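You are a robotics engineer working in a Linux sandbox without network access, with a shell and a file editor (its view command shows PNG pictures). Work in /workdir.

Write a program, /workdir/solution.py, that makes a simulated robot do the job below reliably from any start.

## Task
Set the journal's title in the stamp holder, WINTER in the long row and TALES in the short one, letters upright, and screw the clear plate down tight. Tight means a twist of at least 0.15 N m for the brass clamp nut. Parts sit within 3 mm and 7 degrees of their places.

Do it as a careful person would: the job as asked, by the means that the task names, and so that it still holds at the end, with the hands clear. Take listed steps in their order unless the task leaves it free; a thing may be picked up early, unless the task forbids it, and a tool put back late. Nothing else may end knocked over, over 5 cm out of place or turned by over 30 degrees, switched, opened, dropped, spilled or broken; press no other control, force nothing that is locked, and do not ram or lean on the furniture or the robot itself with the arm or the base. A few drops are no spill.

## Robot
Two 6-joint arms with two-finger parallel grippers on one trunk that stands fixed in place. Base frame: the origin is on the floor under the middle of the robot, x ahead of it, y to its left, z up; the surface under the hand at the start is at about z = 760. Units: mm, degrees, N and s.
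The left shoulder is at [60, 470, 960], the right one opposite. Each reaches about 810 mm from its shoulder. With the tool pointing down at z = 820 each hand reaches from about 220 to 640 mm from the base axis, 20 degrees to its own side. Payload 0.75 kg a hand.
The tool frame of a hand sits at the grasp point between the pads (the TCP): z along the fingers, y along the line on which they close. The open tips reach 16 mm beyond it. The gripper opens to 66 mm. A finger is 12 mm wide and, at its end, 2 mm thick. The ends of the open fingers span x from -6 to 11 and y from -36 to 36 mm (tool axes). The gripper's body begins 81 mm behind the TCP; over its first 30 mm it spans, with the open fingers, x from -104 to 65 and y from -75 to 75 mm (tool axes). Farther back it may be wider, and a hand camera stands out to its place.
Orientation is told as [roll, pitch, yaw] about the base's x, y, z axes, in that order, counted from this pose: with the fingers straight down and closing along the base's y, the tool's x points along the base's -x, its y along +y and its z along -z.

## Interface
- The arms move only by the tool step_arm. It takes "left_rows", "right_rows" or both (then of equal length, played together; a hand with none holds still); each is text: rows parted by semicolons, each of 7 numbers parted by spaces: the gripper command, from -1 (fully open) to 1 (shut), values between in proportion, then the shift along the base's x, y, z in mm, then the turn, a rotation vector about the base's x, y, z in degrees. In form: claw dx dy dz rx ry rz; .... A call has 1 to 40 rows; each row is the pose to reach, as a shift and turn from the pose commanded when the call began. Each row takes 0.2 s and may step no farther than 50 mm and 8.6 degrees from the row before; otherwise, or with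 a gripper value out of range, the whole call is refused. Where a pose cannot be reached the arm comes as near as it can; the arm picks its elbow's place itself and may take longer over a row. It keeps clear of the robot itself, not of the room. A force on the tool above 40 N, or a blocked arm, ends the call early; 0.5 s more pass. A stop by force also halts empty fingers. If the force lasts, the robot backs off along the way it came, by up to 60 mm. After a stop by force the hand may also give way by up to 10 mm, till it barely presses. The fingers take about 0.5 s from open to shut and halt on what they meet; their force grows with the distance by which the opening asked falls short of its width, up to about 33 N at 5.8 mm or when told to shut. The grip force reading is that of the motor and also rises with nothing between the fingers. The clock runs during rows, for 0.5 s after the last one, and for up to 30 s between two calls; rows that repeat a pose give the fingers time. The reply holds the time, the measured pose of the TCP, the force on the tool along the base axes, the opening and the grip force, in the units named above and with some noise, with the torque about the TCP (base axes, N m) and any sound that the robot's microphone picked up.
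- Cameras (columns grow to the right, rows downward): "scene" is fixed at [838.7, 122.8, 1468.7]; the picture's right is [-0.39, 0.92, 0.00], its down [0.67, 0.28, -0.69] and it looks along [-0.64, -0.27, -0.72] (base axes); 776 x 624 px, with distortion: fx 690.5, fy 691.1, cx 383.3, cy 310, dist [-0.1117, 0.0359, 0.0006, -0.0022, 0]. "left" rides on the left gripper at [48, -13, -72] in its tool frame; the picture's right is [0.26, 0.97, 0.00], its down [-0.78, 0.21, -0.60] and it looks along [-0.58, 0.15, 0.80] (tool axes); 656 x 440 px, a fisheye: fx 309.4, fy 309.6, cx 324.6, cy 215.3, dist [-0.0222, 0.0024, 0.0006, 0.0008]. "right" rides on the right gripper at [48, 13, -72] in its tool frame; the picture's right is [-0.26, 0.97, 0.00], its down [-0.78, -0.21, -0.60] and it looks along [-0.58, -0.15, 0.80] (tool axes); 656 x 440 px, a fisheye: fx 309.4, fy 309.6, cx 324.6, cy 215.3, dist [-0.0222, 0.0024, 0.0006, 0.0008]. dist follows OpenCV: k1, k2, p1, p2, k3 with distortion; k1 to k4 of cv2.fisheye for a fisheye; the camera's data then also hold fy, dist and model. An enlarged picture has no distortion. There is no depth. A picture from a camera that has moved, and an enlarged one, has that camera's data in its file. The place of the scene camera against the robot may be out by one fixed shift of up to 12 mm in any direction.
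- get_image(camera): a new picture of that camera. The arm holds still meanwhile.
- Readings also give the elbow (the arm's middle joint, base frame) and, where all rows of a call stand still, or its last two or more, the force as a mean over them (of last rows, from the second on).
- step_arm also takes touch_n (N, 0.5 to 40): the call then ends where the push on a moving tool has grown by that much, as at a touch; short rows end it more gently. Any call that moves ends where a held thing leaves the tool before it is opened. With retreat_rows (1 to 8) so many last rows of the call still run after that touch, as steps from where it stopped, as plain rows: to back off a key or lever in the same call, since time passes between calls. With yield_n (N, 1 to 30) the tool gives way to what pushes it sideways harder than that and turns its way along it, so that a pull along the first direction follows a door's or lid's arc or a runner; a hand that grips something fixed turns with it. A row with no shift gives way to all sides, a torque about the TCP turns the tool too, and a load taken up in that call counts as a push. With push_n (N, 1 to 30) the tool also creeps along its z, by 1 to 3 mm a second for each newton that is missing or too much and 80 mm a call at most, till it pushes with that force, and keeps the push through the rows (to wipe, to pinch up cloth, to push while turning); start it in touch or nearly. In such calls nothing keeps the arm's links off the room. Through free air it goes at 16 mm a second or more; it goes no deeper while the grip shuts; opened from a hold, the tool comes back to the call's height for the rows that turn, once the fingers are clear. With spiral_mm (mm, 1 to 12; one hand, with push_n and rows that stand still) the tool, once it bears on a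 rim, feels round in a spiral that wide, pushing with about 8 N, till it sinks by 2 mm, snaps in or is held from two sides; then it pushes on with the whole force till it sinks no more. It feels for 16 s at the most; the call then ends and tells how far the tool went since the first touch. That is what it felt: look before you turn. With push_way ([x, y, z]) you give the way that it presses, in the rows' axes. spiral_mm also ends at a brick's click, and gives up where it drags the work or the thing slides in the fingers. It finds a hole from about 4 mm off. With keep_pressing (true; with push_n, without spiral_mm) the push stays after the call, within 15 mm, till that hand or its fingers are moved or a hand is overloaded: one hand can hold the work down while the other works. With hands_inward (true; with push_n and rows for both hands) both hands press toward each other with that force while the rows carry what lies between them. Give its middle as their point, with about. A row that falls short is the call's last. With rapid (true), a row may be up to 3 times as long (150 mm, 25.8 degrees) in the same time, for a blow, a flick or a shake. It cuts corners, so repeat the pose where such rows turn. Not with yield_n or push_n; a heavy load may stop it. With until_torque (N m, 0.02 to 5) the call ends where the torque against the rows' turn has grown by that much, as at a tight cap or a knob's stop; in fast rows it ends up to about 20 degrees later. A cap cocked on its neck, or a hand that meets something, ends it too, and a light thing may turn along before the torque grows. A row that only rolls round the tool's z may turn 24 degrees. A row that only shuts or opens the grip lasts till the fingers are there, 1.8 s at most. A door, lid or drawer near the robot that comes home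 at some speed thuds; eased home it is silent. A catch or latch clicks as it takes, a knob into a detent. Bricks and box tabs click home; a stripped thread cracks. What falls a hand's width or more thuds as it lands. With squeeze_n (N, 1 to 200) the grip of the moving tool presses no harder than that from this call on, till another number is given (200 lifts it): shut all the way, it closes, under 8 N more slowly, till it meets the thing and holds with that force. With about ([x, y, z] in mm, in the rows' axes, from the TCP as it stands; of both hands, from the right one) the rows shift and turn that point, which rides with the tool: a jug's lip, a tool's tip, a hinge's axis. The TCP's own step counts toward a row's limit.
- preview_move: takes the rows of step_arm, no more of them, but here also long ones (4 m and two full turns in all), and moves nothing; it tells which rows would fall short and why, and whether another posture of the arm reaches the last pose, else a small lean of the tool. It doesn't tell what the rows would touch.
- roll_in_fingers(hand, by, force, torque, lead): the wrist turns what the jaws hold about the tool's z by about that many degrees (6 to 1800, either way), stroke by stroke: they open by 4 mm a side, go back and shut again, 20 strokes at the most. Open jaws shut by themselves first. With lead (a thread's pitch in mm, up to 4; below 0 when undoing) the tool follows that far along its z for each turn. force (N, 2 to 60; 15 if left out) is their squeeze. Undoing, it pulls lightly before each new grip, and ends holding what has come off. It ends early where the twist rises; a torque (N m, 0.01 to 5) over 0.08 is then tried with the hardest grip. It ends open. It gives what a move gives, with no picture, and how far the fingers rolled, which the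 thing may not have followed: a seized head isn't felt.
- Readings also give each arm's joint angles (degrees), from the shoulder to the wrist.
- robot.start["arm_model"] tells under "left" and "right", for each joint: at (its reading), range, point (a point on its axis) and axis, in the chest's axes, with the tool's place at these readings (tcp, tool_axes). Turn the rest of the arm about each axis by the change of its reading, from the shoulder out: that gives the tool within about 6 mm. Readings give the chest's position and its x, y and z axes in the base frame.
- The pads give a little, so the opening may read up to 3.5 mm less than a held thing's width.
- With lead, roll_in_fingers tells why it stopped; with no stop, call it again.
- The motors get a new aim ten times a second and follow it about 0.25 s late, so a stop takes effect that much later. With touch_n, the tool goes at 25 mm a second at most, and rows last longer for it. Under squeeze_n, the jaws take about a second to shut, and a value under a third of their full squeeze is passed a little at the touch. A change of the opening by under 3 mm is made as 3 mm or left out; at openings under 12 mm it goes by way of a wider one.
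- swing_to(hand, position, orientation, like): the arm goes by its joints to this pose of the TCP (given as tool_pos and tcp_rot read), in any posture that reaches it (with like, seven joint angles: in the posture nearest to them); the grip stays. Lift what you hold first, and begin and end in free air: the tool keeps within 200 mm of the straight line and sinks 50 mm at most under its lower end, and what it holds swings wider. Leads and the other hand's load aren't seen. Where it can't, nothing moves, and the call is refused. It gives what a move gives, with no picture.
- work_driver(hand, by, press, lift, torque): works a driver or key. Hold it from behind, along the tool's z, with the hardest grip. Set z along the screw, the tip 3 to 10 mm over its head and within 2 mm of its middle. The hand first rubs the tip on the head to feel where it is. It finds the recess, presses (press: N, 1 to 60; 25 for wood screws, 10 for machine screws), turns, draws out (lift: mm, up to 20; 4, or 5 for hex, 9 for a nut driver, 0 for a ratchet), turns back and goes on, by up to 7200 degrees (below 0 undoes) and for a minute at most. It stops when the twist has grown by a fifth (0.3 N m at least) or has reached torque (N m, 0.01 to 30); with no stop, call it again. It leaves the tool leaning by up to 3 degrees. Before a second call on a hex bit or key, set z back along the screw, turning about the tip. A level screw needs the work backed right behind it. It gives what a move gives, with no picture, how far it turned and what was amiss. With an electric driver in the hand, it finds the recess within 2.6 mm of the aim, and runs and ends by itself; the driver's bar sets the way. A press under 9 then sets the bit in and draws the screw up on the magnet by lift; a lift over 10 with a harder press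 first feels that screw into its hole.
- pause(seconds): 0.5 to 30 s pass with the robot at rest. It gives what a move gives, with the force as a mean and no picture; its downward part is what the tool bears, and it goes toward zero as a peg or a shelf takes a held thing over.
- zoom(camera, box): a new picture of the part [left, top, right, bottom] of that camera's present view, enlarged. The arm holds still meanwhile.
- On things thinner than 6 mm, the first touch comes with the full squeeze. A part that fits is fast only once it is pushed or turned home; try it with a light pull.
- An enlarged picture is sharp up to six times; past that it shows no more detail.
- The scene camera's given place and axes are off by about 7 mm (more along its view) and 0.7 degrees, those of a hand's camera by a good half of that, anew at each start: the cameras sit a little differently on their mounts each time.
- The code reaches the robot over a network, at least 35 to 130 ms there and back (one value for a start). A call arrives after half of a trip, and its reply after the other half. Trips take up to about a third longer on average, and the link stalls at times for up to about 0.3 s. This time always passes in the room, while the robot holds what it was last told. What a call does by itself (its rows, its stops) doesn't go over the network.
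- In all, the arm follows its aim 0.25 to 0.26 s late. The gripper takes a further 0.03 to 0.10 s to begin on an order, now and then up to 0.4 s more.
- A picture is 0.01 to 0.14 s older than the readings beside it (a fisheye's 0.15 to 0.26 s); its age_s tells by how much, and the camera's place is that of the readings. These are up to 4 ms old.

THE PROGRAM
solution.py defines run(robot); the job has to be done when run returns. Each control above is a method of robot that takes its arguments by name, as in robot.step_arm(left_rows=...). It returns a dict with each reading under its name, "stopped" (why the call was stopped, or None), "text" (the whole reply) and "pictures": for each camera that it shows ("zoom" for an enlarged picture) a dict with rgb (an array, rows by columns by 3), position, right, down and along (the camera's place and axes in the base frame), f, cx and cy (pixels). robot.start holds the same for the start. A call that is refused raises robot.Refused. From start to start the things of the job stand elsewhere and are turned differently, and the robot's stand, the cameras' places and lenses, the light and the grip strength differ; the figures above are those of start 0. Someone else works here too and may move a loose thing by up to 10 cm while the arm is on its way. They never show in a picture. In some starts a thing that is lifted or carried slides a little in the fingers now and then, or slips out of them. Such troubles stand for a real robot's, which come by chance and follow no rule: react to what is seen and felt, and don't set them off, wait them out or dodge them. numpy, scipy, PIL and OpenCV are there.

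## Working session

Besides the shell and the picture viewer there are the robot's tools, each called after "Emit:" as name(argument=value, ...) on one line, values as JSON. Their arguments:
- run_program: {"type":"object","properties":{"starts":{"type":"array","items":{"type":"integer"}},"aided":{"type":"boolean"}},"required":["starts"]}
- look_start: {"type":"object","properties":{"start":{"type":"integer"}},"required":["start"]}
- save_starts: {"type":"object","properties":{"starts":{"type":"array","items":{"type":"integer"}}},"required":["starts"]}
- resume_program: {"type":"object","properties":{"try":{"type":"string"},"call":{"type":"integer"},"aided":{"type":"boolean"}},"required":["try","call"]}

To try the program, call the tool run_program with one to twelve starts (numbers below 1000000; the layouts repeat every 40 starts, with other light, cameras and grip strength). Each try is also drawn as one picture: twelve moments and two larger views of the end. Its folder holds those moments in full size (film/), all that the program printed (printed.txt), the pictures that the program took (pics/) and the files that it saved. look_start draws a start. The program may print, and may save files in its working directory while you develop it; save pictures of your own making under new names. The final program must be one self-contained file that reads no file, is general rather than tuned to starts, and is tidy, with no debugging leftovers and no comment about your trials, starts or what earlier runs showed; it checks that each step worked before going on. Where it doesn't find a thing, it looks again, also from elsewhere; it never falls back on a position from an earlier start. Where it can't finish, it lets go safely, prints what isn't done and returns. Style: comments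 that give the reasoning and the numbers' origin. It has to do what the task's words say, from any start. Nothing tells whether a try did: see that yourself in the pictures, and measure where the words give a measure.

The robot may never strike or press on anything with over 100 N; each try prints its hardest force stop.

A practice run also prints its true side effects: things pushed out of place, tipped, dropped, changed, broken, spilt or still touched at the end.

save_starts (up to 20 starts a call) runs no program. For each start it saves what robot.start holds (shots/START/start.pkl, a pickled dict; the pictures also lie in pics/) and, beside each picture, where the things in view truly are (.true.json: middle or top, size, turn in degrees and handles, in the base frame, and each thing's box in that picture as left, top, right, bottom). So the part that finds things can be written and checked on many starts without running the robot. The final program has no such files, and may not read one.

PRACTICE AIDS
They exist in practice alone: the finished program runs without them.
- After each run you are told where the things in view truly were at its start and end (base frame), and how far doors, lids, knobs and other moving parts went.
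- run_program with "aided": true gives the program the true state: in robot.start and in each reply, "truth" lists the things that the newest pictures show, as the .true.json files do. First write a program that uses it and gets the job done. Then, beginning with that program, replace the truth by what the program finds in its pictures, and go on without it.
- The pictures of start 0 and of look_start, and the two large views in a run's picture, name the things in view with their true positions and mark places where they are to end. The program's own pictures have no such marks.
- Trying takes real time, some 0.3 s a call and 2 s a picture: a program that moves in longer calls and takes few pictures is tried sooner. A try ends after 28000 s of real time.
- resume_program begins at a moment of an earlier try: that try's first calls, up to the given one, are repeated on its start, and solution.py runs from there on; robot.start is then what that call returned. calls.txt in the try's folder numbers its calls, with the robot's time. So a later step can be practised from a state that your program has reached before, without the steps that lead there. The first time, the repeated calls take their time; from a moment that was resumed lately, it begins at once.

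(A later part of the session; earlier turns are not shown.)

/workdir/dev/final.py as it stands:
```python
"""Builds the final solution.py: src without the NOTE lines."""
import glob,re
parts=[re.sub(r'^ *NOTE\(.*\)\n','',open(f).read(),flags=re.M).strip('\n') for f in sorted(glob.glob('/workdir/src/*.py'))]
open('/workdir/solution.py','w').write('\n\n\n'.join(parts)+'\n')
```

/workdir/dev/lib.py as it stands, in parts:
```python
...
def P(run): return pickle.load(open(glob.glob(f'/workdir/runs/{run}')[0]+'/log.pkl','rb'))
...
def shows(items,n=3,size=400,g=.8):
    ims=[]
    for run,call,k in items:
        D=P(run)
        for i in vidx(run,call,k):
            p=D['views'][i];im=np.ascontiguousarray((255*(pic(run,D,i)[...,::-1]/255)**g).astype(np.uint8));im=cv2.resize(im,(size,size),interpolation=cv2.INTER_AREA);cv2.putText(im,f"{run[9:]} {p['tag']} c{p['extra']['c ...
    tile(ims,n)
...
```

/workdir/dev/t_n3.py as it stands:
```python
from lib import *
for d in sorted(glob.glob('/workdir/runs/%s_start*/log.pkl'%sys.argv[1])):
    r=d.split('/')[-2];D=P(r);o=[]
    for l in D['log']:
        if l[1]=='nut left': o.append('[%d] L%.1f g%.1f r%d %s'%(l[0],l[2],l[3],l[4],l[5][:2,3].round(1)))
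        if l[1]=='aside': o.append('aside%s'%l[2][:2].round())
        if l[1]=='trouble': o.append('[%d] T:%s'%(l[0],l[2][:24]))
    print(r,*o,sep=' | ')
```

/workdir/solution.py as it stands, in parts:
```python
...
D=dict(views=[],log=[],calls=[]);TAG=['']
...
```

Emit:
run_program(starts=[440,443,445,448,451,454,458,460,462,468,473,476])

```text
start 440: the program ran to its end; ended at 2685 s after 1375 calls; force stops 0; side effects: none; picture: runs/044_start440/film.png
truly, at the start (base frame, mm): letter a stamp middle [446.0, 147.0, 781.0], turned -137.0 degrees; letter e stamp middle [487.0, 72.0, 781.0], turned 144.0 degrees; letter e stamp middle [416.0, 51.0, 787.0], turned -90.0 degrees; letter i stamp middle [370.0, 153.0, 787.0], turned -90.0 degrees; letter l stamp middle [448.0, 89.0, 767.0], turned 92.0 degrees; letter n stamp middle [370.0, 119.0, 787.0], turned -85.0 degrees; letter r stamp middle [324.0, 153.0, 787.0], turned -90.0 degrees; letter s stamp middle [324.0, 119.0, 787.0], turned -90.0 degrees; letter t stamp middle [324.0, 85.0, 787.0], turned -90.0 degrees; letter t stamp middle [324.0, 51.0, 787.0], turned -90.0 degrees; letter w stamp middle [324.0, 17.0, 787.0], turned -90.0 degrees; clear clamp plate middle [406.0, -358.0, 779.0], turned -86.0 degrees; brass clamp nut middle [325.0, -346.0, 775.0], turned -117.0 degrees; brass clamp nut middle [338.0, -418.0, 775.0], turned -139.0 degrees; letter d stamp middle [416.0, 119.0, 787.0], turned -90.0 degrees; letter stand middle [370.0, 85.0, 768.0], turned -90.0 degrees
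truly, at the end (base frame, mm): letter a stamp middle [427.0, -124.0, 789.0], turned -93.0 degrees; letter e stamp middle [425.0, -158.0, 789.0], turned -93.0 degrees; letter e stamp middle [461.0, -168.0, 789.0], turned -93.0 degrees; letter i stamp middle [464.0, -117.0, 789.0], turned -93.0 degrees; letter l stamp middle [426.0, -141.0, 789.0], turned -93.0 degrees; letter n stamp middle [462.0, -134.0, 789.0], turned -93.0 degrees; letter r stamp middle [461.0, -185.0, 789.0], turned -93.0 degrees; letter s stamp middle [425.0, -175.0, 789.0], turned -93.0 degrees; letter t stamp middle [428.0, -107.0, 789.0], turned -93.0 degrees; letter t stamp middle [462.0, -151.0, 789.0], turned -93.0 degrees; letter w stamp middle [465.0, -100.0, 789.0], turned -92.0 degrees; clear clamp plate middle [443.0, -141.0, 813.0], turned 87.0 degrees; brass clamp nut middle [440.0, -218.0, 823.0], turned -144.0 degrees; brass clamp nut middle [448.0, -66.0, 822.0], turned 58.0 degrees; small parts board middle [378.0, -360.0, 768.0], turned -86.0 degrees; letter d stamp middle [416.0, 119.0, 787.0], turned -90.0 degrees
truly, parts that move: journal cover turns from 0 (shut) to 192 (open) degrees: -0 at the start, -0 to -0 on the way, -0 at the end; front leaf of the bethlehem card turns from 0 (shut) to 180 (open) degrees: -0 at the start, -0 to -0 on the way, -0 at the end; front leaf of the gold-bordered star card turns from 0 (shut) to 180 (open) degrees: -0 at the start, -0 to -0 on the way, -0 at the end; flap of the cream envelope turns from 0 (shut) to 180 (open) degrees: 0.3 at the start, 0.3 to 0.3 on the way, 0.3 at the end; front leaf of the blue best-wishes card turns from 0 (shut) to 180 (open) degrees: -0 at the start, -0 to -0 on the way, -0 at the end; front leaf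 of the birthday card turns from 0 (shut) to 180 (open) degrees: -0 at the start, -0 to -0 on the way, -0 at the end
Trouble: a nut is not where it should be.
The title is set, and clamped with 0.23 and 0.25 N m.

start 443: the program ran to its end; ended at 2122 s after 1108 calls; force stops 0; side effects: none; picture: runs/044_start443/film.png
truly, at the start (base frame, mm): letter a stamp middle [416.0, 53.0, 787.0], turned -90.0 degrees; letter e stamp middle [416.0, -15.0, 787.0], turned -90.0 degrees; letter e stamp middle [467.0, 56.0, 767.0], turned -72.0 degrees; letter i stamp middle [370.0, 53.0, 787.0], turned -90.0 degrees; letter l stamp middle [457.0, -39.0, 781.0], turned 142.0 degrees; letter n stamp middle [498.0, -48.0, 781.0], turned 28.0 degrees; letter r stamp middle [324.0, 53.0, 787.0], turned -90.0 degrees; letter s stamp middle [324.0, 19.0, 787.0], turned -90.0 degrees; letter t stamp middle [446.0, 3.0, 781.0], turned 20.0 degrees; letter t stamp middle [324.0, -49.0, 787.0], turned -90.0 degrees; letter w stamp middle [264.0, -38.0, 767.0], turned -144.0 degrees; clear clamp plate middle [380.0, -477.0, 779.0], turned -93.0 degrees; brass clamp nut middle [315.0, -439.0, 775.0], turned -93.0 degrees; brass clamp nut middle [475.0, -519.0, 767.0], turned 1.0 degrees; letter d stamp middle [416.0, 19.0, 787.0], turned -90.0 degrees; letter o stamp middle [370.0, -49.0, 787.0], turned -90.0 degrees
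truly, at the end (base frame, mm): letter a stamp middle [425.0, -222.0, 789.0], turned -91.0 degrees; letter e stamp middle [461.0, -265.0, 789.0], turned -91.0 degrees; letter e stamp middle [424.0, -257.0, 789.0], turned -91.0 degrees; letter i stamp middle [461.0, -214.0, 789.0], turned -91.0 degrees; letter l stamp middle [425.0, -239.0, 789.0], turned -91.0 degrees; letter n stamp middle [461.0, -231.0, 789.0], turned -91.0 degrees; letter r stamp middle [460.0, -282.0, 789.0], turned -91.0 degrees; letter s stamp middle [425.0, -273.0, 789.0], turned -91.0 degrees; letter t stamp middle [425.0, -205.0, 789.0], turned -91.0 degrees; letter t stamp middle [461.0, -248.0, 789.0], turned -91.0 degrees; letter w stamp middle [461.0, -197.0, 789.0], turned -91.0 degrees; clear clamp plate middle [442.0, -239.0, 813.0], turned 89.0 degrees; brass clamp nut middle [442.0, -315.0, 823.0], turned -117.0 degrees; brass clamp nut middle [444.0, -163.0, 822.0], turned -152.0 degrees; small parts board middle [352.0, -475.0, 768.0], turned -93.0 degrees; stamp holder middle [443.0, -239.0, 793.0], turned -91.0 degrees
truly, parts that move: journal cover turns from 0 (shut) to 192 (open) degrees: -0 at the start, -0 to -0 on the way, -0 at the end; front leaf of the bethlehem card turns from 0 (shut) to 180 (open) degrees: -0 at the start, -0 to -0 on the way, -0 at the end; flap of the cream envelope turns from 0 (shut) to 180 (open) degrees: 0.3 at the start, 0.3 to 0.3 on the way, 0.3 at the end; front leaf of the blue best-wishes card turns from 0 (shut) to 180 (open) degrees: -0 at the start, -0 to -0 on the way, -0 at the end; front leaf of the misty landscape card turns from 0 (shut) to 180 (open) degrees: -0 at the start, -0 to -0 on the way, -0 at the end; front leaf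 of the birthday card turns from 0 (shut) to 180 (open) degrees: -0 at the start, -0 to -0 on the way, -0 at the end
The title is set, and clamped with 0.27 and 0.30 N m.

start 445: the program ran to its end; ended at 2162 s after 1132 calls; force stops 0; side effects: none; picture: runs/044_start445/film.png
truly, at the start (base frame, mm): letter a stamp middle [416.0, 153.0, 787.0], turned -90.0 degrees; letter e stamp middle [416.0, 85.0, 787.0], turned -90.0 degrees; letter e stamp middle [416.0, 51.0, 787.0], turned -90.0 degrees; letter i stamp middle [370.0, 153.0, 787.0], turned -90.0 degrees; letter l stamp middle [370.0, 119.0, 787.0], turned -90.0 degrees; letter n stamp middle [478.0, 65.0, 781.0], turned -84.0 degrees; letter r stamp middle [324.0, 153.0, 787.0], turned -90.0 degrees; letter s stamp middle [324.0, 119.0, 787.0], turned -90.0 degrees; letter t stamp middle [324.0, 85.0, 787.0], turned -90.0 degrees; letter t stamp middle [324.0, 51.0, 787.0], turned -90.0 degrees; letter w stamp middle [324.0, 17.0, 787.0], turned -90.0 degrees; clear clamp plate middle [388.0, -375.0, 779.0], turned -90.0 degrees; brass clamp nut middle [474.0, -422.0, 767.0], turned 76.0 degrees; brass clamp nut middle [310.0, -383.0, 775.0], turned 103.0 degrees; letter d stamp middle [416.0, 119.0, 787.0], turned -90.0 degrees; letter o stamp middle [370.0, 51.0, 787.0], turned -90.0 degrees
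truly, at the end (base frame, mm): letter a stamp middle [423.0, -122.0, 789.0], turned -92.0 degrees; letter e stamp middle [422.0, -156.0, 789.0], turned -92.0 degrees; letter e stamp middle [458.0, -166.0, 789.0], turned -92.0 degrees; letter i stamp middle [460.0, -115.0, 789.0], turned -92.0 degrees; letter l stamp middle [423.0, -139.0, 789.0], turned -93.0 degrees; letter n stamp middle [459.0, -132.0, 789.0], turned -92.0 degrees; letter r stamp middle [457.0, -183.0, 789.0], turned -92.0 degrees; letter s stamp middle [422.0, -174.0, 789.0], turned -92.0 degrees; letter t stamp middle [458.0, -149.0, 789.0], turned -92.0 degrees; letter t stamp middle [424.0, -105.0, 789.0], turned -93.0 degrees; letter w stamp middle [460.0, -98.0, 789.0], turned -92.0 degrees; clear clamp plate middle [440.0, -140.0, 813.0], turned 88.0 degrees; brass clamp nut middle [444.0, -64.0, 822.0], turned -88.0 degrees; brass clamp nut middle [438.0, -216.0, 823.0], turned 52.0 degrees; small parts board middle [360.0, -375.0, 768.0], turned -90.0 degrees; pink journaling card middle [512.0, 495.0, 760.0], turned -93.0 degrees
truly, parts that move: journal cover turns from 0 (shut) to 192 (open) degrees: -0 at the start, -0 to -0 on the way, -0 at the end; third journal page turns from 0 (shut) to 178 (open) degrees: -0 at the start, -0 to -0 on the way, -0 at the end; front leaf of the bethlehem card turns from 0 (shut) to 180 (open) degrees: -0 at the start, -0 to -0 on the way, -0 at the end; flap of the cream envelope turns from 0 (shut) to 180 (open) degrees: 0.3 at the start, 0.3 to 0.3 on the way, 0.3 at the end
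The title is set, and clamped with 0.24 and 0.29 N m.

start 448: the program ran to its end; ended at 2129 s after 1126 calls; force stops 0; side effects: none; picture: runs/044_start448/film.png
truly, at the start (base frame, mm): letter a stamp middle [407.0, 64.0, 787.0], turned -89.0 degrees; letter e stamp middle [481.0, -19.0, 781.0], turned 157.0 degrees; letter e stamp middle [447.0, -24.0, 781.0], turned 67.0 degrees; letter i stamp middle [361.0, 63.0, 787.0], turned -89.0 degrees; letter l stamp middle [362.0, 29.0, 787.0], turned -89.0 degrees; letter n stamp middle [362.0, -5.0, 787.0], turned -89.0 degrees; letter r stamp middle [315.0, 63.0, 787.0], turned -89.0 degrees; letter s stamp middle [316.0, 29.0, 787.0], turned -89.0 degrees; letter t stamp middle [316.0, -5.0, 787.0], turned -89.0 degrees; letter t stamp middle [316.0, -39.0, 787.0], turned -89.0 degrees; letter w stamp middle [317.0, -73.0, 787.0], turned -89.0 degrees; clear clamp plate middle [383.0, -476.0, 779.0], turned -92.0 degrees; brass clamp nut middle [319.0, -438.0, 775.0], turned -92.0 degrees; brass clamp nut middle [316.0, -508.0, 775.0], turned -92.0 degrees; letter o stamp middle [362.0, -39.0, 787.0], turned -89.0 degrees; letter d stamp middle [408.0, 30.0, 787.0], turned -89.0 degrees
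truly, at the end (base frame, mm): letter a stamp middle [426.0, -224.0, 789.0], turned -91.0 degrees; letter e stamp middle [425.0, -258.0, 789.0], turned -91.0 degrees; letter e stamp middle [461.0, -268.0, 789.0], turned -91.0 degrees; letter i stamp middle [462.0, -216.0, 789.0], turned -91.0 degrees; letter l stamp middle [425.0, -241.0, 789.0], turned -91.0 degrees; letter n stamp middle [461.0, -233.0, 789.0], turned -91.0 degrees; letter r stamp middle [460.0, -285.0, 789.0], turned -91.0 degrees; letter s stamp middle [425.0, -275.0, 789.0], turned -91.0 degrees; letter t stamp middle [426.0, -207.0, 789.0], turned -92.0 degrees; letter t stamp middle [461.0, -251.0, 789.0], turned -91.0 degrees; letter w stamp middle [462.0, -199.0, 789.0], turned -91.0 degrees; clear clamp plate middle [443.0, -241.0, 813.0], turned 89.0 degrees; brass clamp nut middle [445.0, -165.0, 822.0], turned 98.0 degrees; brass clamp nut middle [442.0, -317.0, 823.0], turned -119.0 degrees; small parts board middle [356.0, -474.0, 768.0], turned -93.0 degrees; stamp holder middle [444.0, -241.0, 793.0], turned -91.0 degrees
truly, parts that move: journal cover turns from 0 (shut) to 192 (open) degrees: -0 at the start, -0 to -0 on the way, -0 at the end; front leaf of the bethlehem card turns from 0 (shut) to 180 (open) degrees: -0 at the start, -0 to -0 on the way, -0 at the end
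Trouble: a nut is not where it should be.
The title is set, and clamped with 0.23 and 0.31 N m.

start 451: the program ran to its end; ended at 2106 s after 1154 calls; force stops 0; side effects: none; picture: runs/044_start451/film.png
truly, at the start (base frame, mm): letter a stamp middle [416.0, 153.0, 787.0], turned -90.0 degrees; letter e stamp middle [449.0, 102.0, 781.0], turned -132.0 degrees; letter e stamp middle [476.0, 57.0, 781.0], turned 51.0 degrees; letter i stamp middle [370.0, 153.0, 787.0], turned -90.0 degrees; letter l stamp middle [370.0, 119.0, 787.0], turned -90.0 degrees; letter n stamp middle [370.0, 85.0, 787.0], turned -90.0 degrees; letter r stamp middle [324.0, 153.0, 787.0], turned -90.0 degrees; letter s stamp middle [324.0, 119.0, 787.0], turned -90.0 degrees; letter t stamp middle [324.0, 85.0, 787.0], turned -90.0 degrees; letter t stamp middle [324.0, 51.0, 787.0], turned -90.0 degrees; letter w stamp middle [324.0, 17.0, 787.0], turned -90.0 degrees; clear clamp plate middle [363.0, -375.0, 779.0], turned -69.0 degrees; brass clamp nut middle [466.0, -342.0, 767.0], turned 75.0 degrees; brass clamp nut middle [474.0, -422.0, 767.0], turned -31.0 degrees; stamp holder middle [440.0, -140.0, 793.0], turned -90.0 degrees; letter p stamp middle [370.0, 17.0, 787.0], turned -90.0 degrees
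truly, at the end (base frame, mm): letter a stamp middle [421.0, -122.0, 789.0], turned -93.0 degrees; letter e stamp middle [455.0, -167.0, 789.0], turned -92.0 degrees; letter e stamp middle [419.0, -156.0, 789.0], turned -93.0 degrees; letter i stamp middle [457.0, -115.0, 789.0], turned -93.0 degrees; letter l stamp middle [420.0, -139.0, 789.0], turned -93.0 degrees; letter n stamp middle [456.0, -132.0, 789.0], turned -93.0 degrees; letter r stamp middle [454.0, -183.0, 789.0], turned -93.0 degrees; letter s stamp middle [419.0, -173.0, 789.0], turned -92.0 degrees; letter t stamp middle [422.0, -105.0, 789.0], turned -93.0 degrees; letter t stamp middle [456.0, -149.0, 789.0], turned -93.0 degrees; letter w stamp middle [458.0, -98.0, 789.0], turned -93.0 degrees; clear clamp plate middle [437.0, -139.0, 813.0], turned 87.0 degrees; brass clamp nut middle [435.0, -215.0, 823.0], turned 32.0 degrees; brass clamp nut middle [442.0, -64.0, 822.0], turned 164.0 degrees; small parts board middle [337.0, -385.0, 768.0], turned -69.0 degrees; letter d stamp middle [416.0, 119.0, 787.0], turned -90.0 degrees
truly, parts that move: journal cover turns from 0 (shut) to 192 (open) degrees: -0 at the start, -0 to -0 on the way, -0 at the end; third journal page turns from 0 (shut) to 178 (open) degrees: -0 at the start, -0 to -0 on the way, -0 at the end; front leaf of the bethlehem card turns from 0 (shut) to 180 (open) degrees: -0 at the start, -0 to -0 on the way, -0 at the end; flap of the cream envelope turns from 0 (shut) to 180 (open) degrees: 0.3 at the start, 0.3 to 0.3 on the way, 0.3 at the end; front leaf of the blue best-wishes card turns from 0 (shut) to 180 (open) degrees: -0 at the start, -0 to -0 on the way, -0 at the end
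The title is set, and clamped with 0.26 and 0.26 N m.

start 454: the program ran to its end; ended at 2263 s after 1156 calls; force stops 0; side effects: none; picture: runs/044_start454/film.png
truly, at the start (base frame, mm): letter a stamp middle [491.0, -29.0, 781.0], turned 173.0 degrees; letter e stamp middle [414.0, -9.0, 787.0], turned -90.0 degrees; letter e stamp middle [414.0, -43.0, 787.0], turned -90.0 degrees; letter i stamp middle [367.0, 24.0, 787.0], turned -95.0 degrees; letter l stamp middle [451.0, -21.0, 781.0], turned -134.0 degrees; letter n stamp middle [368.0, -9.0, 787.0], turned -90.0 degrees; letter r stamp middle [321.0, 58.0, 787.0], turned -90.0 degrees; letter s stamp middle [321.0, 24.0, 787.0], turned -90.0 degrees; letter t stamp middle [322.0, -10.0, 787.0], turned -90.0 degrees; letter t stamp middle [322.0, -44.0, 787.0], turned -90.0 degrees; letter w stamp middle [322.0, -77.0, 787.0], turned -90.0 degrees; clear clamp plate middle [392.0, -474.0, 779.0], turned -89.0 degrees; brass clamp nut middle [326.0, -440.0, 775.0], turned -89.0 degrees; brass clamp nut middle [321.0, -531.0, 775.0], turned 61.0 degrees; letter o stamp middle [368.0, -43.0, 787.0], turned -90.0 degrees; letter d stamp middle [413.0, 25.0, 787.0], turned -90.0 degrees
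truly, at the end (base frame, mm): letter a stamp middle [425.0, -224.0, 789.0], turned -92.0 degrees; letter e stamp middle [423.0, -259.0, 789.0], turned -92.0 degrees; letter e stamp middle [459.0, -268.0, 789.0], turned -92.0 degrees; letter i stamp middle [461.0, -217.0, 789.0], turned 88.0 degrees; letter l stamp middle [424.0, -241.0, 789.0], turned -92.0 degrees; letter n stamp middle [460.0, -234.0, 789.0], turned -92.0 degrees; letter r stamp middle [458.0, -286.0, 789.0], turned -92.0 degrees; letter s stamp middle [423.0, -276.0, 789.0], turned -92.0 degrees; letter t stamp middle [425.0, -207.0, 789.0], turned -92.0 degrees; letter t stamp middle [460.0, -252.0, 789.0], turned -92.0 degrees; letter w stamp middle [462.0, -200.0, 789.0], turned -92.0 degrees; clear clamp plate middle [441.0, -242.0, 813.0], turned 88.0 degrees; brass clamp nut middle [439.0, -318.0, 823.0], turned -113.0 degrees; brass clamp nut middle [445.0, -166.0, 822.0], turned -89.0 degrees; small parts board middle [364.0, -475.0, 768.0], turned -89.0 degrees; stamp holder middle [442.0, -242.0, 793.0], turned -92.0 degrees
truly, parts that move: journal cover turns from 0 (shut) to 192 (open) degrees: -0 at the start, -0 to -0 on the way, -0 at the end; third journal page turns from 0 (shut) to 178 (open) degrees: -0 at the start, -0 to -0 on the way, -0 at the end; front leaf of the bethlehem card turns from 0 (shut) to 180 (open) degrees: -0 at the start, -0 to -0 on the way, -0 at the end
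Trouble: a nut is not where it should be.
The title is set, and clamped with 0.25 and 0.28 N m.

start 458: the program ran to its end; ended at 1787 s after 1002 calls; force stops 0; side effects: none; picture: runs/044_start458/film.png
truly, at the start (base frame, mm): letter a stamp middle [476.0, -15.0, 781.0], turned -108.0 degrees; letter e stamp middle [416.0, -15.0, 787.0], turned -90.0 degrees; letter e stamp middle [416.0, -49.0, 787.0], turned -90.0 degrees; letter i stamp middle [449.0, 67.0, 781.0], turned -31.0 degrees; letter l stamp middle [444.0, -43.0, 781.0], turned -177.0 degrees; letter n stamp middle [370.0, 53.0, 787.0], turned 93.0 degrees; letter r stamp middle [324.0, 53.0, 787.0], turned -90.0 degrees; letter s stamp middle [324.0, 19.0, 787.0], turned -90.0 degrees; letter t stamp middle [324.0, -15.0, 787.0], turned -90.0 degrees; letter t stamp middle [324.0, -49.0, 787.0], turned -90.0 degrees; letter w stamp middle [324.0, -83.0, 787.0], turned -90.0 degrees; clear clamp plate middle [386.0, -470.0, 779.0], turned -94.0 degrees; brass clamp nut middle [314.0, -441.0, 775.0], turned 117.0 degrees; brass clamp nut middle [318.0, -501.0, 775.0], turned -94.0 degrees; stamp holder middle [440.0, -240.0, 793.0], turned -90.0 degrees; letter d stamp middle [416.0, 19.0, 787.0], turned -90.0 degrees
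truly, at the end (base frame, mm): letter a stamp middle [422.0, -225.0, 789.0], turned -90.0 degrees; letter e stamp middle [422.0, -260.0, 789.0], turned -90.0 degrees; letter e stamp middle [458.0, -268.0, 789.0], turned -90.0 degrees; letter i stamp middle [459.0, -217.0, 789.0], turned -90.0 degrees; letter l stamp middle [422.0, -243.0, 789.0], turned -90.0 degrees; letter n stamp middle [458.0, -234.0, 789.0], turned -90.0 degrees; letter r stamp middle [459.0, -285.0, 789.0], turned -90.0 degrees; letter s stamp middle [422.0, -277.0, 789.0], turned -91.0 degrees; letter t stamp middle [422.0, -208.0, 789.0], turned -90.0 degrees; letter t stamp middle [459.0, -251.0, 789.0], turned -90.0 degrees; letter w stamp middle [459.0, -200.0, 789.0], turned -90.0 degrees; clear clamp plate middle [439.0, -242.0, 813.0], turned 90.0 degrees; brass clamp nut middle [440.0, -318.0, 823.0], turned 63.0 degrees; brass clamp nut middle [441.0, -166.0, 822.0], turned 97.0 degrees; small parts board middle [358.0, -468.0, 768.0], turned -94.0 degrees; stamp holder middle [440.0, -242.0, 793.0], turned -90.0 degrees
truly, parts that move: journal cover turns from 0 (shut) to 192 (open) degrees: -0 at the start, -0 to -0 on the way, -0 at the end; front leaf of the bethlehem card turns from 0 (shut) to 180 (open) degrees: -0 at the start, -0 to -0 on the way, -0 at the end
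The title is set, and clamped with 0.27 and 0.25 N m.

start 460: the program ran to its end; ended at 2010 s after 1068 calls; force stops 0; side effects: none; picture: runs/044_start460/film.png
truly, at the start (base frame, mm): letter a stamp middle [466.0, 103.0, 787.0], turned -90.0 degrees; letter e stamp middle [466.0, 35.0, 787.0], turned -90.0 degrees; letter e stamp middle [466.0, 1.0, 787.0], turned -90.0 degrees; letter i stamp middle [420.0, 103.0, 787.0], turned -90.0 degrees; letter l stamp middle [420.0, 69.0, 787.0], turned -90.0 degrees; letter n stamp middle [420.0, 35.0, 787.0], turned -90.0 degrees; letter r stamp middle [499.0, 38.0, 781.0], turned 7.0 degrees; letter s stamp middle [374.0, 104.0, 787.0], turned 3.0 degrees; letter t stamp middle [374.0, 35.0, 787.0], turned -90.0 degrees; letter t stamp middle [374.0, 1.0, 787.0], turned -90.0 degrees; letter w stamp middle [374.0, -33.0, 787.0], turned -90.0 degrees; clear clamp plate middle [420.0, -430.0, 779.0], turned -84.0 degrees; brass clamp nut middle [520.0, -463.0, 767.0], turned 89.0 degrees; brass clamp nut middle [358.0, -472.0, 775.0], turned -84.0 degrees; letter o stamp middle [420.0, 1.0, 787.0], turned -90.0 degrees; letter d stamp middle [466.0, 69.0, 787.0], turned -90.0 degrees
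truly, at the end (base frame, mm): letter a stamp middle [477.0, -171.0, 789.0], turned -93.0 degrees; letter e stamp middle [475.0, -206.0, 789.0], turned -93.0 degrees; letter e stamp middle [510.0, -216.0, 789.0], turned -93.0 degrees; letter i stamp middle [513.0, -165.0, 789.0], turned -93.0 degrees; letter l stamp middle [476.0, -188.0, 789.0], turned -93.0 degrees; letter n stamp middle [512.0, -181.0, 789.0], turned -93.0 degrees; letter r stamp middle [509.0, -233.0, 789.0], turned -93.0 degrees; letter s stamp middle [474.0, -222.0, 789.0], turned -93.0 degrees; letter t stamp middle [511.0, -199.0, 789.0], turned -93.0 degrees; letter t stamp middle [478.0, -154.0, 789.0], turned -93.0 degrees; letter w stamp middle [514.0, -147.0, 789.0], turned -93.0 degrees; clear clamp plate middle [493.0, -189.0, 813.0], turned 87.0 degrees; brass clamp nut middle [498.0, -113.0, 823.0], turned 57.0 degrees; brass clamp nut middle [489.0, -265.0, 823.0], turned -142.0 degrees; small parts board middle [392.0, -433.0, 768.0], turned -84.0 degrees; stamp holder middle [494.0, -189.0, 793.0], turned -93.0 degrees
truly, parts that move: journal cover turns from 0 (shut) to 192 (open) degrees: -0 at the start, -0 to -0 on the way, -0 at the end
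The title is set, and clamped with 0.25 and 0.34 N m.

start 462: the program ran to its end; ended at 2669 s after 1426 calls; force stops 0; side effects: none; picture: runs/044_start462/film.png
truly, at the start (base frame, mm): letter a stamp middle [466.0, 103.0, 787.0], turned -90.0 degrees; letter e stamp middle [466.0, 35.0, 787.0], turned -90.0 degrees; letter e stamp middle [498.0, 15.0, 781.0], turned -144.0 degrees; letter i stamp middle [420.0, 103.0, 787.0], turned -90.0 degrees; letter l stamp middle [420.0, 69.0, 787.0], turned -90.0 degrees; letter n stamp middle [542.0, 21.0, 781.0], turned -41.0 degrees; letter r stamp middle [374.0, 103.0, 787.0], turned -90.0 degrees; letter s stamp middle [374.0, 69.0, 787.0], turned -90.0 degrees; letter t stamp middle [374.0, 35.0, 787.0], turned -90.0 degrees; letter t stamp middle [374.0, 1.0, 787.0], turned -90.0 degrees; letter w stamp middle [374.0, -33.0, 787.0], turned -90.0 degrees; clear clamp plate middle [420.0, -435.0, 779.0], turned -96.0 degrees; brass clamp nut middle [358.0, -393.0, 775.0], turned -96.0 degrees; brass clamp nut middle [517.0, -458.0, 767.0], turned 141.0 degrees; letter o stamp middle [420.0, 1.0, 787.0], turned -90.0 degrees; letter p stamp middle [420.0, -33.0, 787.0], turned -90.0 degrees
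truly, at the end (base frame, mm): letter a stamp middle [475.0, -171.0, 789.0], turned -91.0 degrees; letter e stamp middle [509.0, -215.0, 789.0], turned -91.0 degrees; letter e stamp middle [473.0, -205.0, 789.0], turned -91.0 degrees; letter i stamp middle [510.0, -163.0, 789.0], turned -91.0 degrees; letter l stamp middle [474.0, -188.0, 789.0], turned -91.0 degrees; letter n stamp middle [510.0, -180.0, 789.0], turned -91.0 degrees; letter r stamp middle [509.0, -232.0, 789.0], turned -91.0 degrees; letter s stamp middle [473.0, -223.0, 789.0], turned -91.0 degrees; letter t stamp middle [475.0, -154.0, 789.0], turned -91.0 degrees; letter t stamp middle [510.0, -197.0, 789.0], turned -91.0 degrees; letter w stamp middle [511.0, -146.0, 789.0], turned -91.0 degrees; clear clamp plate middle [492.0, -188.0, 813.0], turned 89.0 degrees; brass clamp nut middle [490.0, -265.0, 823.0], turned -147.0 degrees; brass clamp nut middle [494.0, -113.0, 823.0], turned 110.0 degrees; small parts board middle [392.0, -431.0, 768.0], turned -96.0 degrees; stamp holder middle [492.0, -189.0, 793.0], turned -91.0 degrees
truly, parts that move: journal cover turns from 0 (shut) to 192 (open) degrees: -0 at the start, -0 to -0 on the way, -0 at the end; front leaf of the blue best-wishes card turns from 0 (shut) to 180 (open) degrees: -0 at the start, -0 to -0 on the way, -0 at the end; front leaf of the birthday card turns from 0 (shut) to 180 (open) degrees: -0 at the start, -0 to -0 on the way, -0 at the end
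Trouble: a nut is not where it should be.
The title is set, and clamped with 0.26 and 0.27 N m.

start 468: the program ran to its end; ended at 2615 s after 1401 calls; force stops 0; side effects: none; picture: runs/044_start468/film.png
truly, at the start (base frame, mm): letter a stamp middle [516.0, 153.0, 787.0], turned -90.0 degrees; letter e stamp middle [547.0, 152.0, 781.0], turned 3.0 degrees; letter e stamp middle [594.0, 59.0, 781.0], turned -58.0 degrees; letter i stamp middle [470.0, 153.0, 787.0], turned -90.0 degrees; letter l stamp middle [470.0, 119.0, 787.0], turned -90.0 degrees; letter n stamp middle [556.0, 65.0, 781.0], turned 66.0 degrees; letter r stamp middle [424.0, 153.0, 787.0], turned -90.0 degrees; letter s stamp middle [424.0, 119.0, 787.0], turned -90.0 degrees; letter t stamp middle [424.0, 85.0, 787.0], turned -90.0 degrees; letter t stamp middle [424.0, 51.0, 787.0], turned -90.0 degrees; letter w stamp middle [424.0, 17.0, 787.0], turned -90.0 degrees; clear clamp plate middle [472.0, -368.0, 779.0], turned -90.0 degrees; brass clamp nut middle [404.0, -451.0, 775.0], turned 137.0 degrees; brass clamp nut middle [547.0, -408.0, 767.0], turned 116.0 degrees; letter o stamp middle [470.0, 51.0, 787.0], turned -90.0 degrees; letter p stamp middle [470.0, 17.0, 787.0], turned -90.0 degrees
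truly, at the end (base frame, mm): letter a stamp middle [492.0, -141.0, 789.0], turned -72.0 degrees; letter e stamp middle [503.0, -173.0, 789.0], turned -71.0 degrees; letter e stamp middle [540.0, -170.0, 789.0], turned -72.0 degrees; letter i stamp middle [524.0, -121.0, 789.0], turned -72.0 degrees; letter l stamp middle [498.0, -157.0, 789.0], turned -72.0 degrees; letter n stamp middle [529.0, -137.0, 789.0], turned -72.0 degrees; letter r stamp middle [546.0, -186.0, 789.0], turned -72.0 degrees; letter s stamp middle [509.0, -189.0, 789.0], turned -71.0 degrees; letter t stamp middle [534.0, -154.0, 789.0], turned -72.0 degrees; letter t stamp middle [487.0, -124.0, 789.0], turned -72.0 degrees; letter w stamp middle [519.0, -105.0, 789.0], turned -72.0 degrees; clear clamp plate middle [514.0, -151.0, 813.0], turned 108.0 degrees; brass clamp nut middle [539.0, -223.0, 823.0], turned 112.0 degrees; brass clamp nut middle [491.0, -79.0, 822.0], turned -13.0 degrees; small parts board middle [444.0, -368.0, 768.0], turned -90.0 degrees; stamp holder middle [515.0, -151.0, 793.0], turned -72.0 degrees
truly, parts that move: journal cover turns from 0 (shut) to 192 (open) degrees: -0 at the start, -0 to -0 on the way, -0 at the end
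The title is set, and clamped with 0.26 and 0.26 N m.

start 473: the program ran to its end; ended at 2885 s after 1462 calls; force stops 0; side effects: none; picture: runs/044_start473/film.png
truly, at the start (base frame, mm): letter a stamp middle [416.0, 203.0, 787.0], turned -90.0 degrees; letter e stamp middle [469.0, 132.0, 781.0], turned -101.0 degrees; letter e stamp middle [461.0, 105.0, 781.0], turned 92.0 degrees; letter i stamp middle [370.0, 203.0, 787.0], turned -90.0 degrees; letter l stamp middle [446.0, 211.0, 781.0], turned 71.0 degrees; letter n stamp middle [370.0, 135.0, 787.0], turned -90.0 degrees; letter r stamp middle [324.0, 203.0, 787.0], turned -90.0 degrees; letter s stamp middle [324.0, 169.0, 787.0], turned -90.0 degrees; letter t stamp middle [500.0, 114.0, 781.0], turned -40.0 degrees; letter t stamp middle [324.0, 101.0, 787.0], turned -90.0 degrees; letter w stamp middle [349.0, -19.0, 781.0], turned -24.0 degrees; clear clamp plate middle [393.0, -320.0, 779.0], turned -88.0 degrees; brass clamp nut middle [474.0, -328.0, 767.0], turned -157.0 degrees; brass clamp nut middle [309.0, -307.0, 775.0], turned -31.0 degrees; letter d stamp middle [416.0, 169.0, 787.0], turned -90.0 degrees; letter o stamp middle [370.0, 101.0, 787.0], turned -90.0 degrees
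truly, at the end (base frame, mm): letter a stamp middle [411.0, -78.0, 789.0], turned -84.0 degrees; letter e stamp middle [451.0, -117.0, 789.0], turned -84.0 degrees; letter e stamp middle [414.0, -113.0, 789.0], turned -84.0 degrees; letter i stamp middle [446.0, -66.0, 789.0], turned -85.0 degrees; letter l stamp middle [413.0, -95.0, 789.0], turned -85.0 degrees; letter n stamp middle [447.0, -84.0, 789.0], turned -84.0 degrees; letter r stamp middle [453.0, -134.0, 789.0], turned -84.0 degrees; letter s stamp middle [416.0, -129.0, 789.0], turned -84.0 degrees; letter t stamp middle [409.0, -61.0, 789.0], turned -85.0 degrees; letter t stamp middle [449.0, -101.0, 789.0], turned -84.0 degrees; letter w stamp middle [444.0, -49.0, 789.0], turned -84.0 degrees; clear clamp plate middle [430.0, -93.0, 813.0], turned 96.0 degrees; brass clamp nut middle [423.0, -18.0, 822.0], turned 68.0 degrees; brass clamp nut middle [438.0, -169.0, 823.0], turned -48.0 degrees; small parts board middle [365.0, -321.0, 768.0], turned -88.0 degrees; letter d stamp middle [416.0, 169.0, 787.0], turned -90.0 degrees
truly, parts that move: journal cover turns from 0 (shut) to 192 (open) degrees: -0 at the start, -0 to -0 on the way, -0 at the end; front leaf of the bethlehem card turns from 0 (shut) to 180 (open) degrees: -0 at the start, -0 to -0 on the way, -0 at the end; front leaf of the blue best-wishes card turns from 0 (shut) to 180 (open) degrees: -0 at the start, -0 to -0 on the way, -0 at the end; front leaf of the birthday card turns from 0 (shut) to 180 (open) degrees: -0 at the start, -0 to -0 on the way, -0 at the end
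The title is set, and clamped with 0.22 and 0.30 N m.

start 476: the program ran to its end; ended at 2647 s after 1355 calls; force stops 0; side effects: none; picture: runs/044_start476/film.png
truly, at the start (base frame, mm): letter a stamp middle [446.0, 151.0, 781.0], turned -98.0 degrees; letter e stamp middle [416.0, 135.0, 787.0], turned -90.0 degrees; letter e stamp middle [470.0, 203.0, 781.0], turned -67.0 degrees; letter i stamp middle [370.0, 203.0, 787.0], turned -90.0 degrees; letter l stamp middle [370.0, 169.0, 787.0], turned -90.0 degrees; letter n stamp middle [488.0, 101.0, 781.0], turned 82.0 degrees; letter r stamp middle [324.0, 203.0, 787.0], turned -90.0 degrees; letter s stamp middle [324.0, 169.0, 787.0], turned -90.0 degrees; letter t stamp middle [324.0, 135.0, 787.0], turned -90.0 degrees; letter t stamp middle [324.0, 101.0, 787.0], turned -90.0 degrees; letter w stamp middle [324.0, 67.0, 787.0], turned -90.0 degrees; clear clamp plate middle [388.0, -325.0, 779.0], turned -90.0 degrees; brass clamp nut middle [322.0, -290.0, 775.0], turned -90.0 degrees; brass clamp nut middle [457.0, -285.0, 767.0], turned -2.0 degrees; stamp holder middle [440.0, -90.0, 793.0], turned -90.0 degrees; letter p stamp middle [370.0, 67.0, 787.0], turned -90.0 degrees
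truly, at the end (base frame, mm): letter a stamp middle [409.0, -79.0, 789.0], turned -83.0 degrees; letter e stamp middle [414.0, -113.0, 789.0], turned -83.0 degrees; letter e stamp middle [450.0, -117.0, 789.0], turned -83.0 degrees; letter i stamp middle [444.0, -66.0, 789.0], turned -83.0 degrees; letter l stamp middle [412.0, -96.0, 789.0], turned -83.0 degrees; letter n stamp middle [446.0, -83.0, 789.0], turned -83.0 degrees; letter r stamp middle [453.0, -134.0, 789.0], turned -82.0 degrees; letter s stamp middle [416.0, -130.0, 789.0], turned -82.0 degrees; letter t stamp middle [407.0, -62.0, 789.0], turned -83.0 degrees; letter t stamp middle [448.0, -100.0, 789.0], turned -83.0 degrees; letter w stamp middle [442.0, -49.0, 789.0], turned -84.0 degrees; clear clamp plate middle [430.0, -93.0, 813.0], turned 97.0 degrees; brass clamp nut middle [439.0, -169.0, 822.0], turned 41.0 degrees; brass clamp nut middle [419.0, -18.0, 823.0], turned 70.0 degrees; small parts board middle [360.0, -325.0, 768.0], turned -90.0 degrees; letter d stamp middle [416.0, 169.0, 787.0], turned -90.0 degrees
truly, parts that move: journal cover turns from 0 (shut) to 192 (open) degrees: -0 at the start, -0 to -0 on the way, -0 at the end; front leaf of the bethlehem card turns from 0 (shut) to 180 (open) degrees: -0 at the start, -0 to -0 on the way, -0 at the end; front leaf of the blue best-wishes card turns from 0 (shut) to 180 (open) degrees: -0 at the start, -0 to -0 on the way, -0 at the end; front leaf of the birthday card turns from 0 (shut) to 180 (open) degrees: -0 at the start, -0 to -0 on the way, -0 at the end
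The title is set, and clamped with 0.27 and 0.25 N m.
```

```bash
cd /workdir/dev; python3 final.py; cp ../solution.py solution_044.py; rm -rf src_044; cp -r ../src src_044; python3 t_n3.py 044; python3 - <<'E'
from lib import *
I=[]
for s in (440,448,454,462):
    r=f'044_start{s}';D=P(r);n=[l[0] for l in D['log'] if l[1]=='trouble'][0];print(r,n,[c[5][:4] for c in D['calls'] if c[0]==n]);I.append((r,n,2))
shows(I,4,330)
E
```

```text
044_start440 | aside[0. 2.] | [812] L9.3 g13.1 r0 [-4.6 -0.4] | [828] T:a nut is not where it sh | [986] L5.3 g6.4 r0 [-0.3  0.4] | [1140] L6.3 g6.3 r0 [0.4 0.2]
044_start443 | aside[-0. -2.] | [707] L6.3 g6.6 r0 [ 0.1 -0.4] | [860] L6.1 g5.9 r0 [0.7 0.4]
044_start445 | aside[0. 2.] | [746] L7.2 g7.2 r0 [-1.  -0.4] | [884] L12.8 g12.4 r0 [ 0.7 -0.2] | [905] L5.5 g5.8 r0 [ 0.5 -0.1]
044_start448 | aside[0. 2.] | [576] L9.7 g12.5 r0 [-4.8  0.6] | [581] T:a nut is not where it sh | [753] L5.8 g6.4 r0 [-0.3 -0.1] | [898] L6.4 g6.1 r0 [-0.  -0.1]
044_start451 | aside[-0. -2.] | [750] L11.0 g11.1 r0 [2.4 1.1] | [768] L7.1 g7.1 r0 [-0.1  0.8] | [922] L6.8 g6.5 r0 [ 0.2 -0.2]
044_start454 | aside[2. 0.] | [571] L10.0 g10.7 r0 [0.9 1.4] | [590] L6.8 g6.1 r0 [ 0.3 -0.5] | [725] T:a nut is not where it sh | [927] L6.2 g6.9 r0 [-0.3  0.4]
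044_start458 | aside[-0. -2.] | [590] L10.8 g11.2 r0 [1.9 0.7] | [609] L6.7 g6.6 r0 [ 0.  -0.1] | [752] L6.2 g6.2 r0 [-0.   1.4]
044_start460 | aside[0. 2.] | [695] L11.1 g12.3 r0 [-2.7 -0.5] | [713] L8.5 g7.3 r0 [ 0.3 -0.7] | [868] L5.9 g6.2 r0 [ 0.2 -0.1]
044_start462 | aside[0. 2.] | [788] T:a nut is not where it sh | [989] L7.2 g6.9 r0 [-0.7 -0.3] | [1156] L12.2 g11.2 r0 [ 1.5 -0.2] | [1174] L11.4 g11.8 r0 [ 0.7 -1.8] | [1191] L11.0 g9.4 r0 [-0.2 -0.6] | [1213] L5.0 g6.5 r0 [0.  0.3]
044_start468 | aside[0. 2.] | [947] L10.9 g12.6 r0 [-3.6  1.1] | [968] L6.5 g6.0 r0 [0.3 1.1] | [1117] L7.4 g8.5 r0 [0.8 0.1] | [1136] L10.7 g11.0 r0 [ 0.1 -1. ] | [1158] L8.0 g8.2 r0 [ 0.5 -0.2]
044_start473 | aside[0. 2.] | [1046] L10.0 g11.9 r0 [-4.   1.4] | [1063] L6.2 g6.1 r0 [0.2 0.5] | [1223] L5.7 g5.9 r0 [0.1 0.4]
044_start476 | aside[0. 2.] | [960] L10.3 g12.6 r0 [-4.8  0.5] | [977] L6.5 g6.9 r0 [ 0.1 -0.4] | [1120] L12.6 g12.3 r0 [-0.8  0.5] | [1137] L4.6 g6.4 r0 [-0.1  0.5]
044_start440 828 [['fit_nut', 'screw', 'clamp', 'attempt']]
044_start448 581 [['fit_nut', 'screw', 'clamp', 'attempt']]
044_start454 725 [['take_nut', 'fit_nut', 'screw', 'clamp']]
044_start462 788 [['fit_nut', 'screw', 'clamp', 'attempt']]
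```

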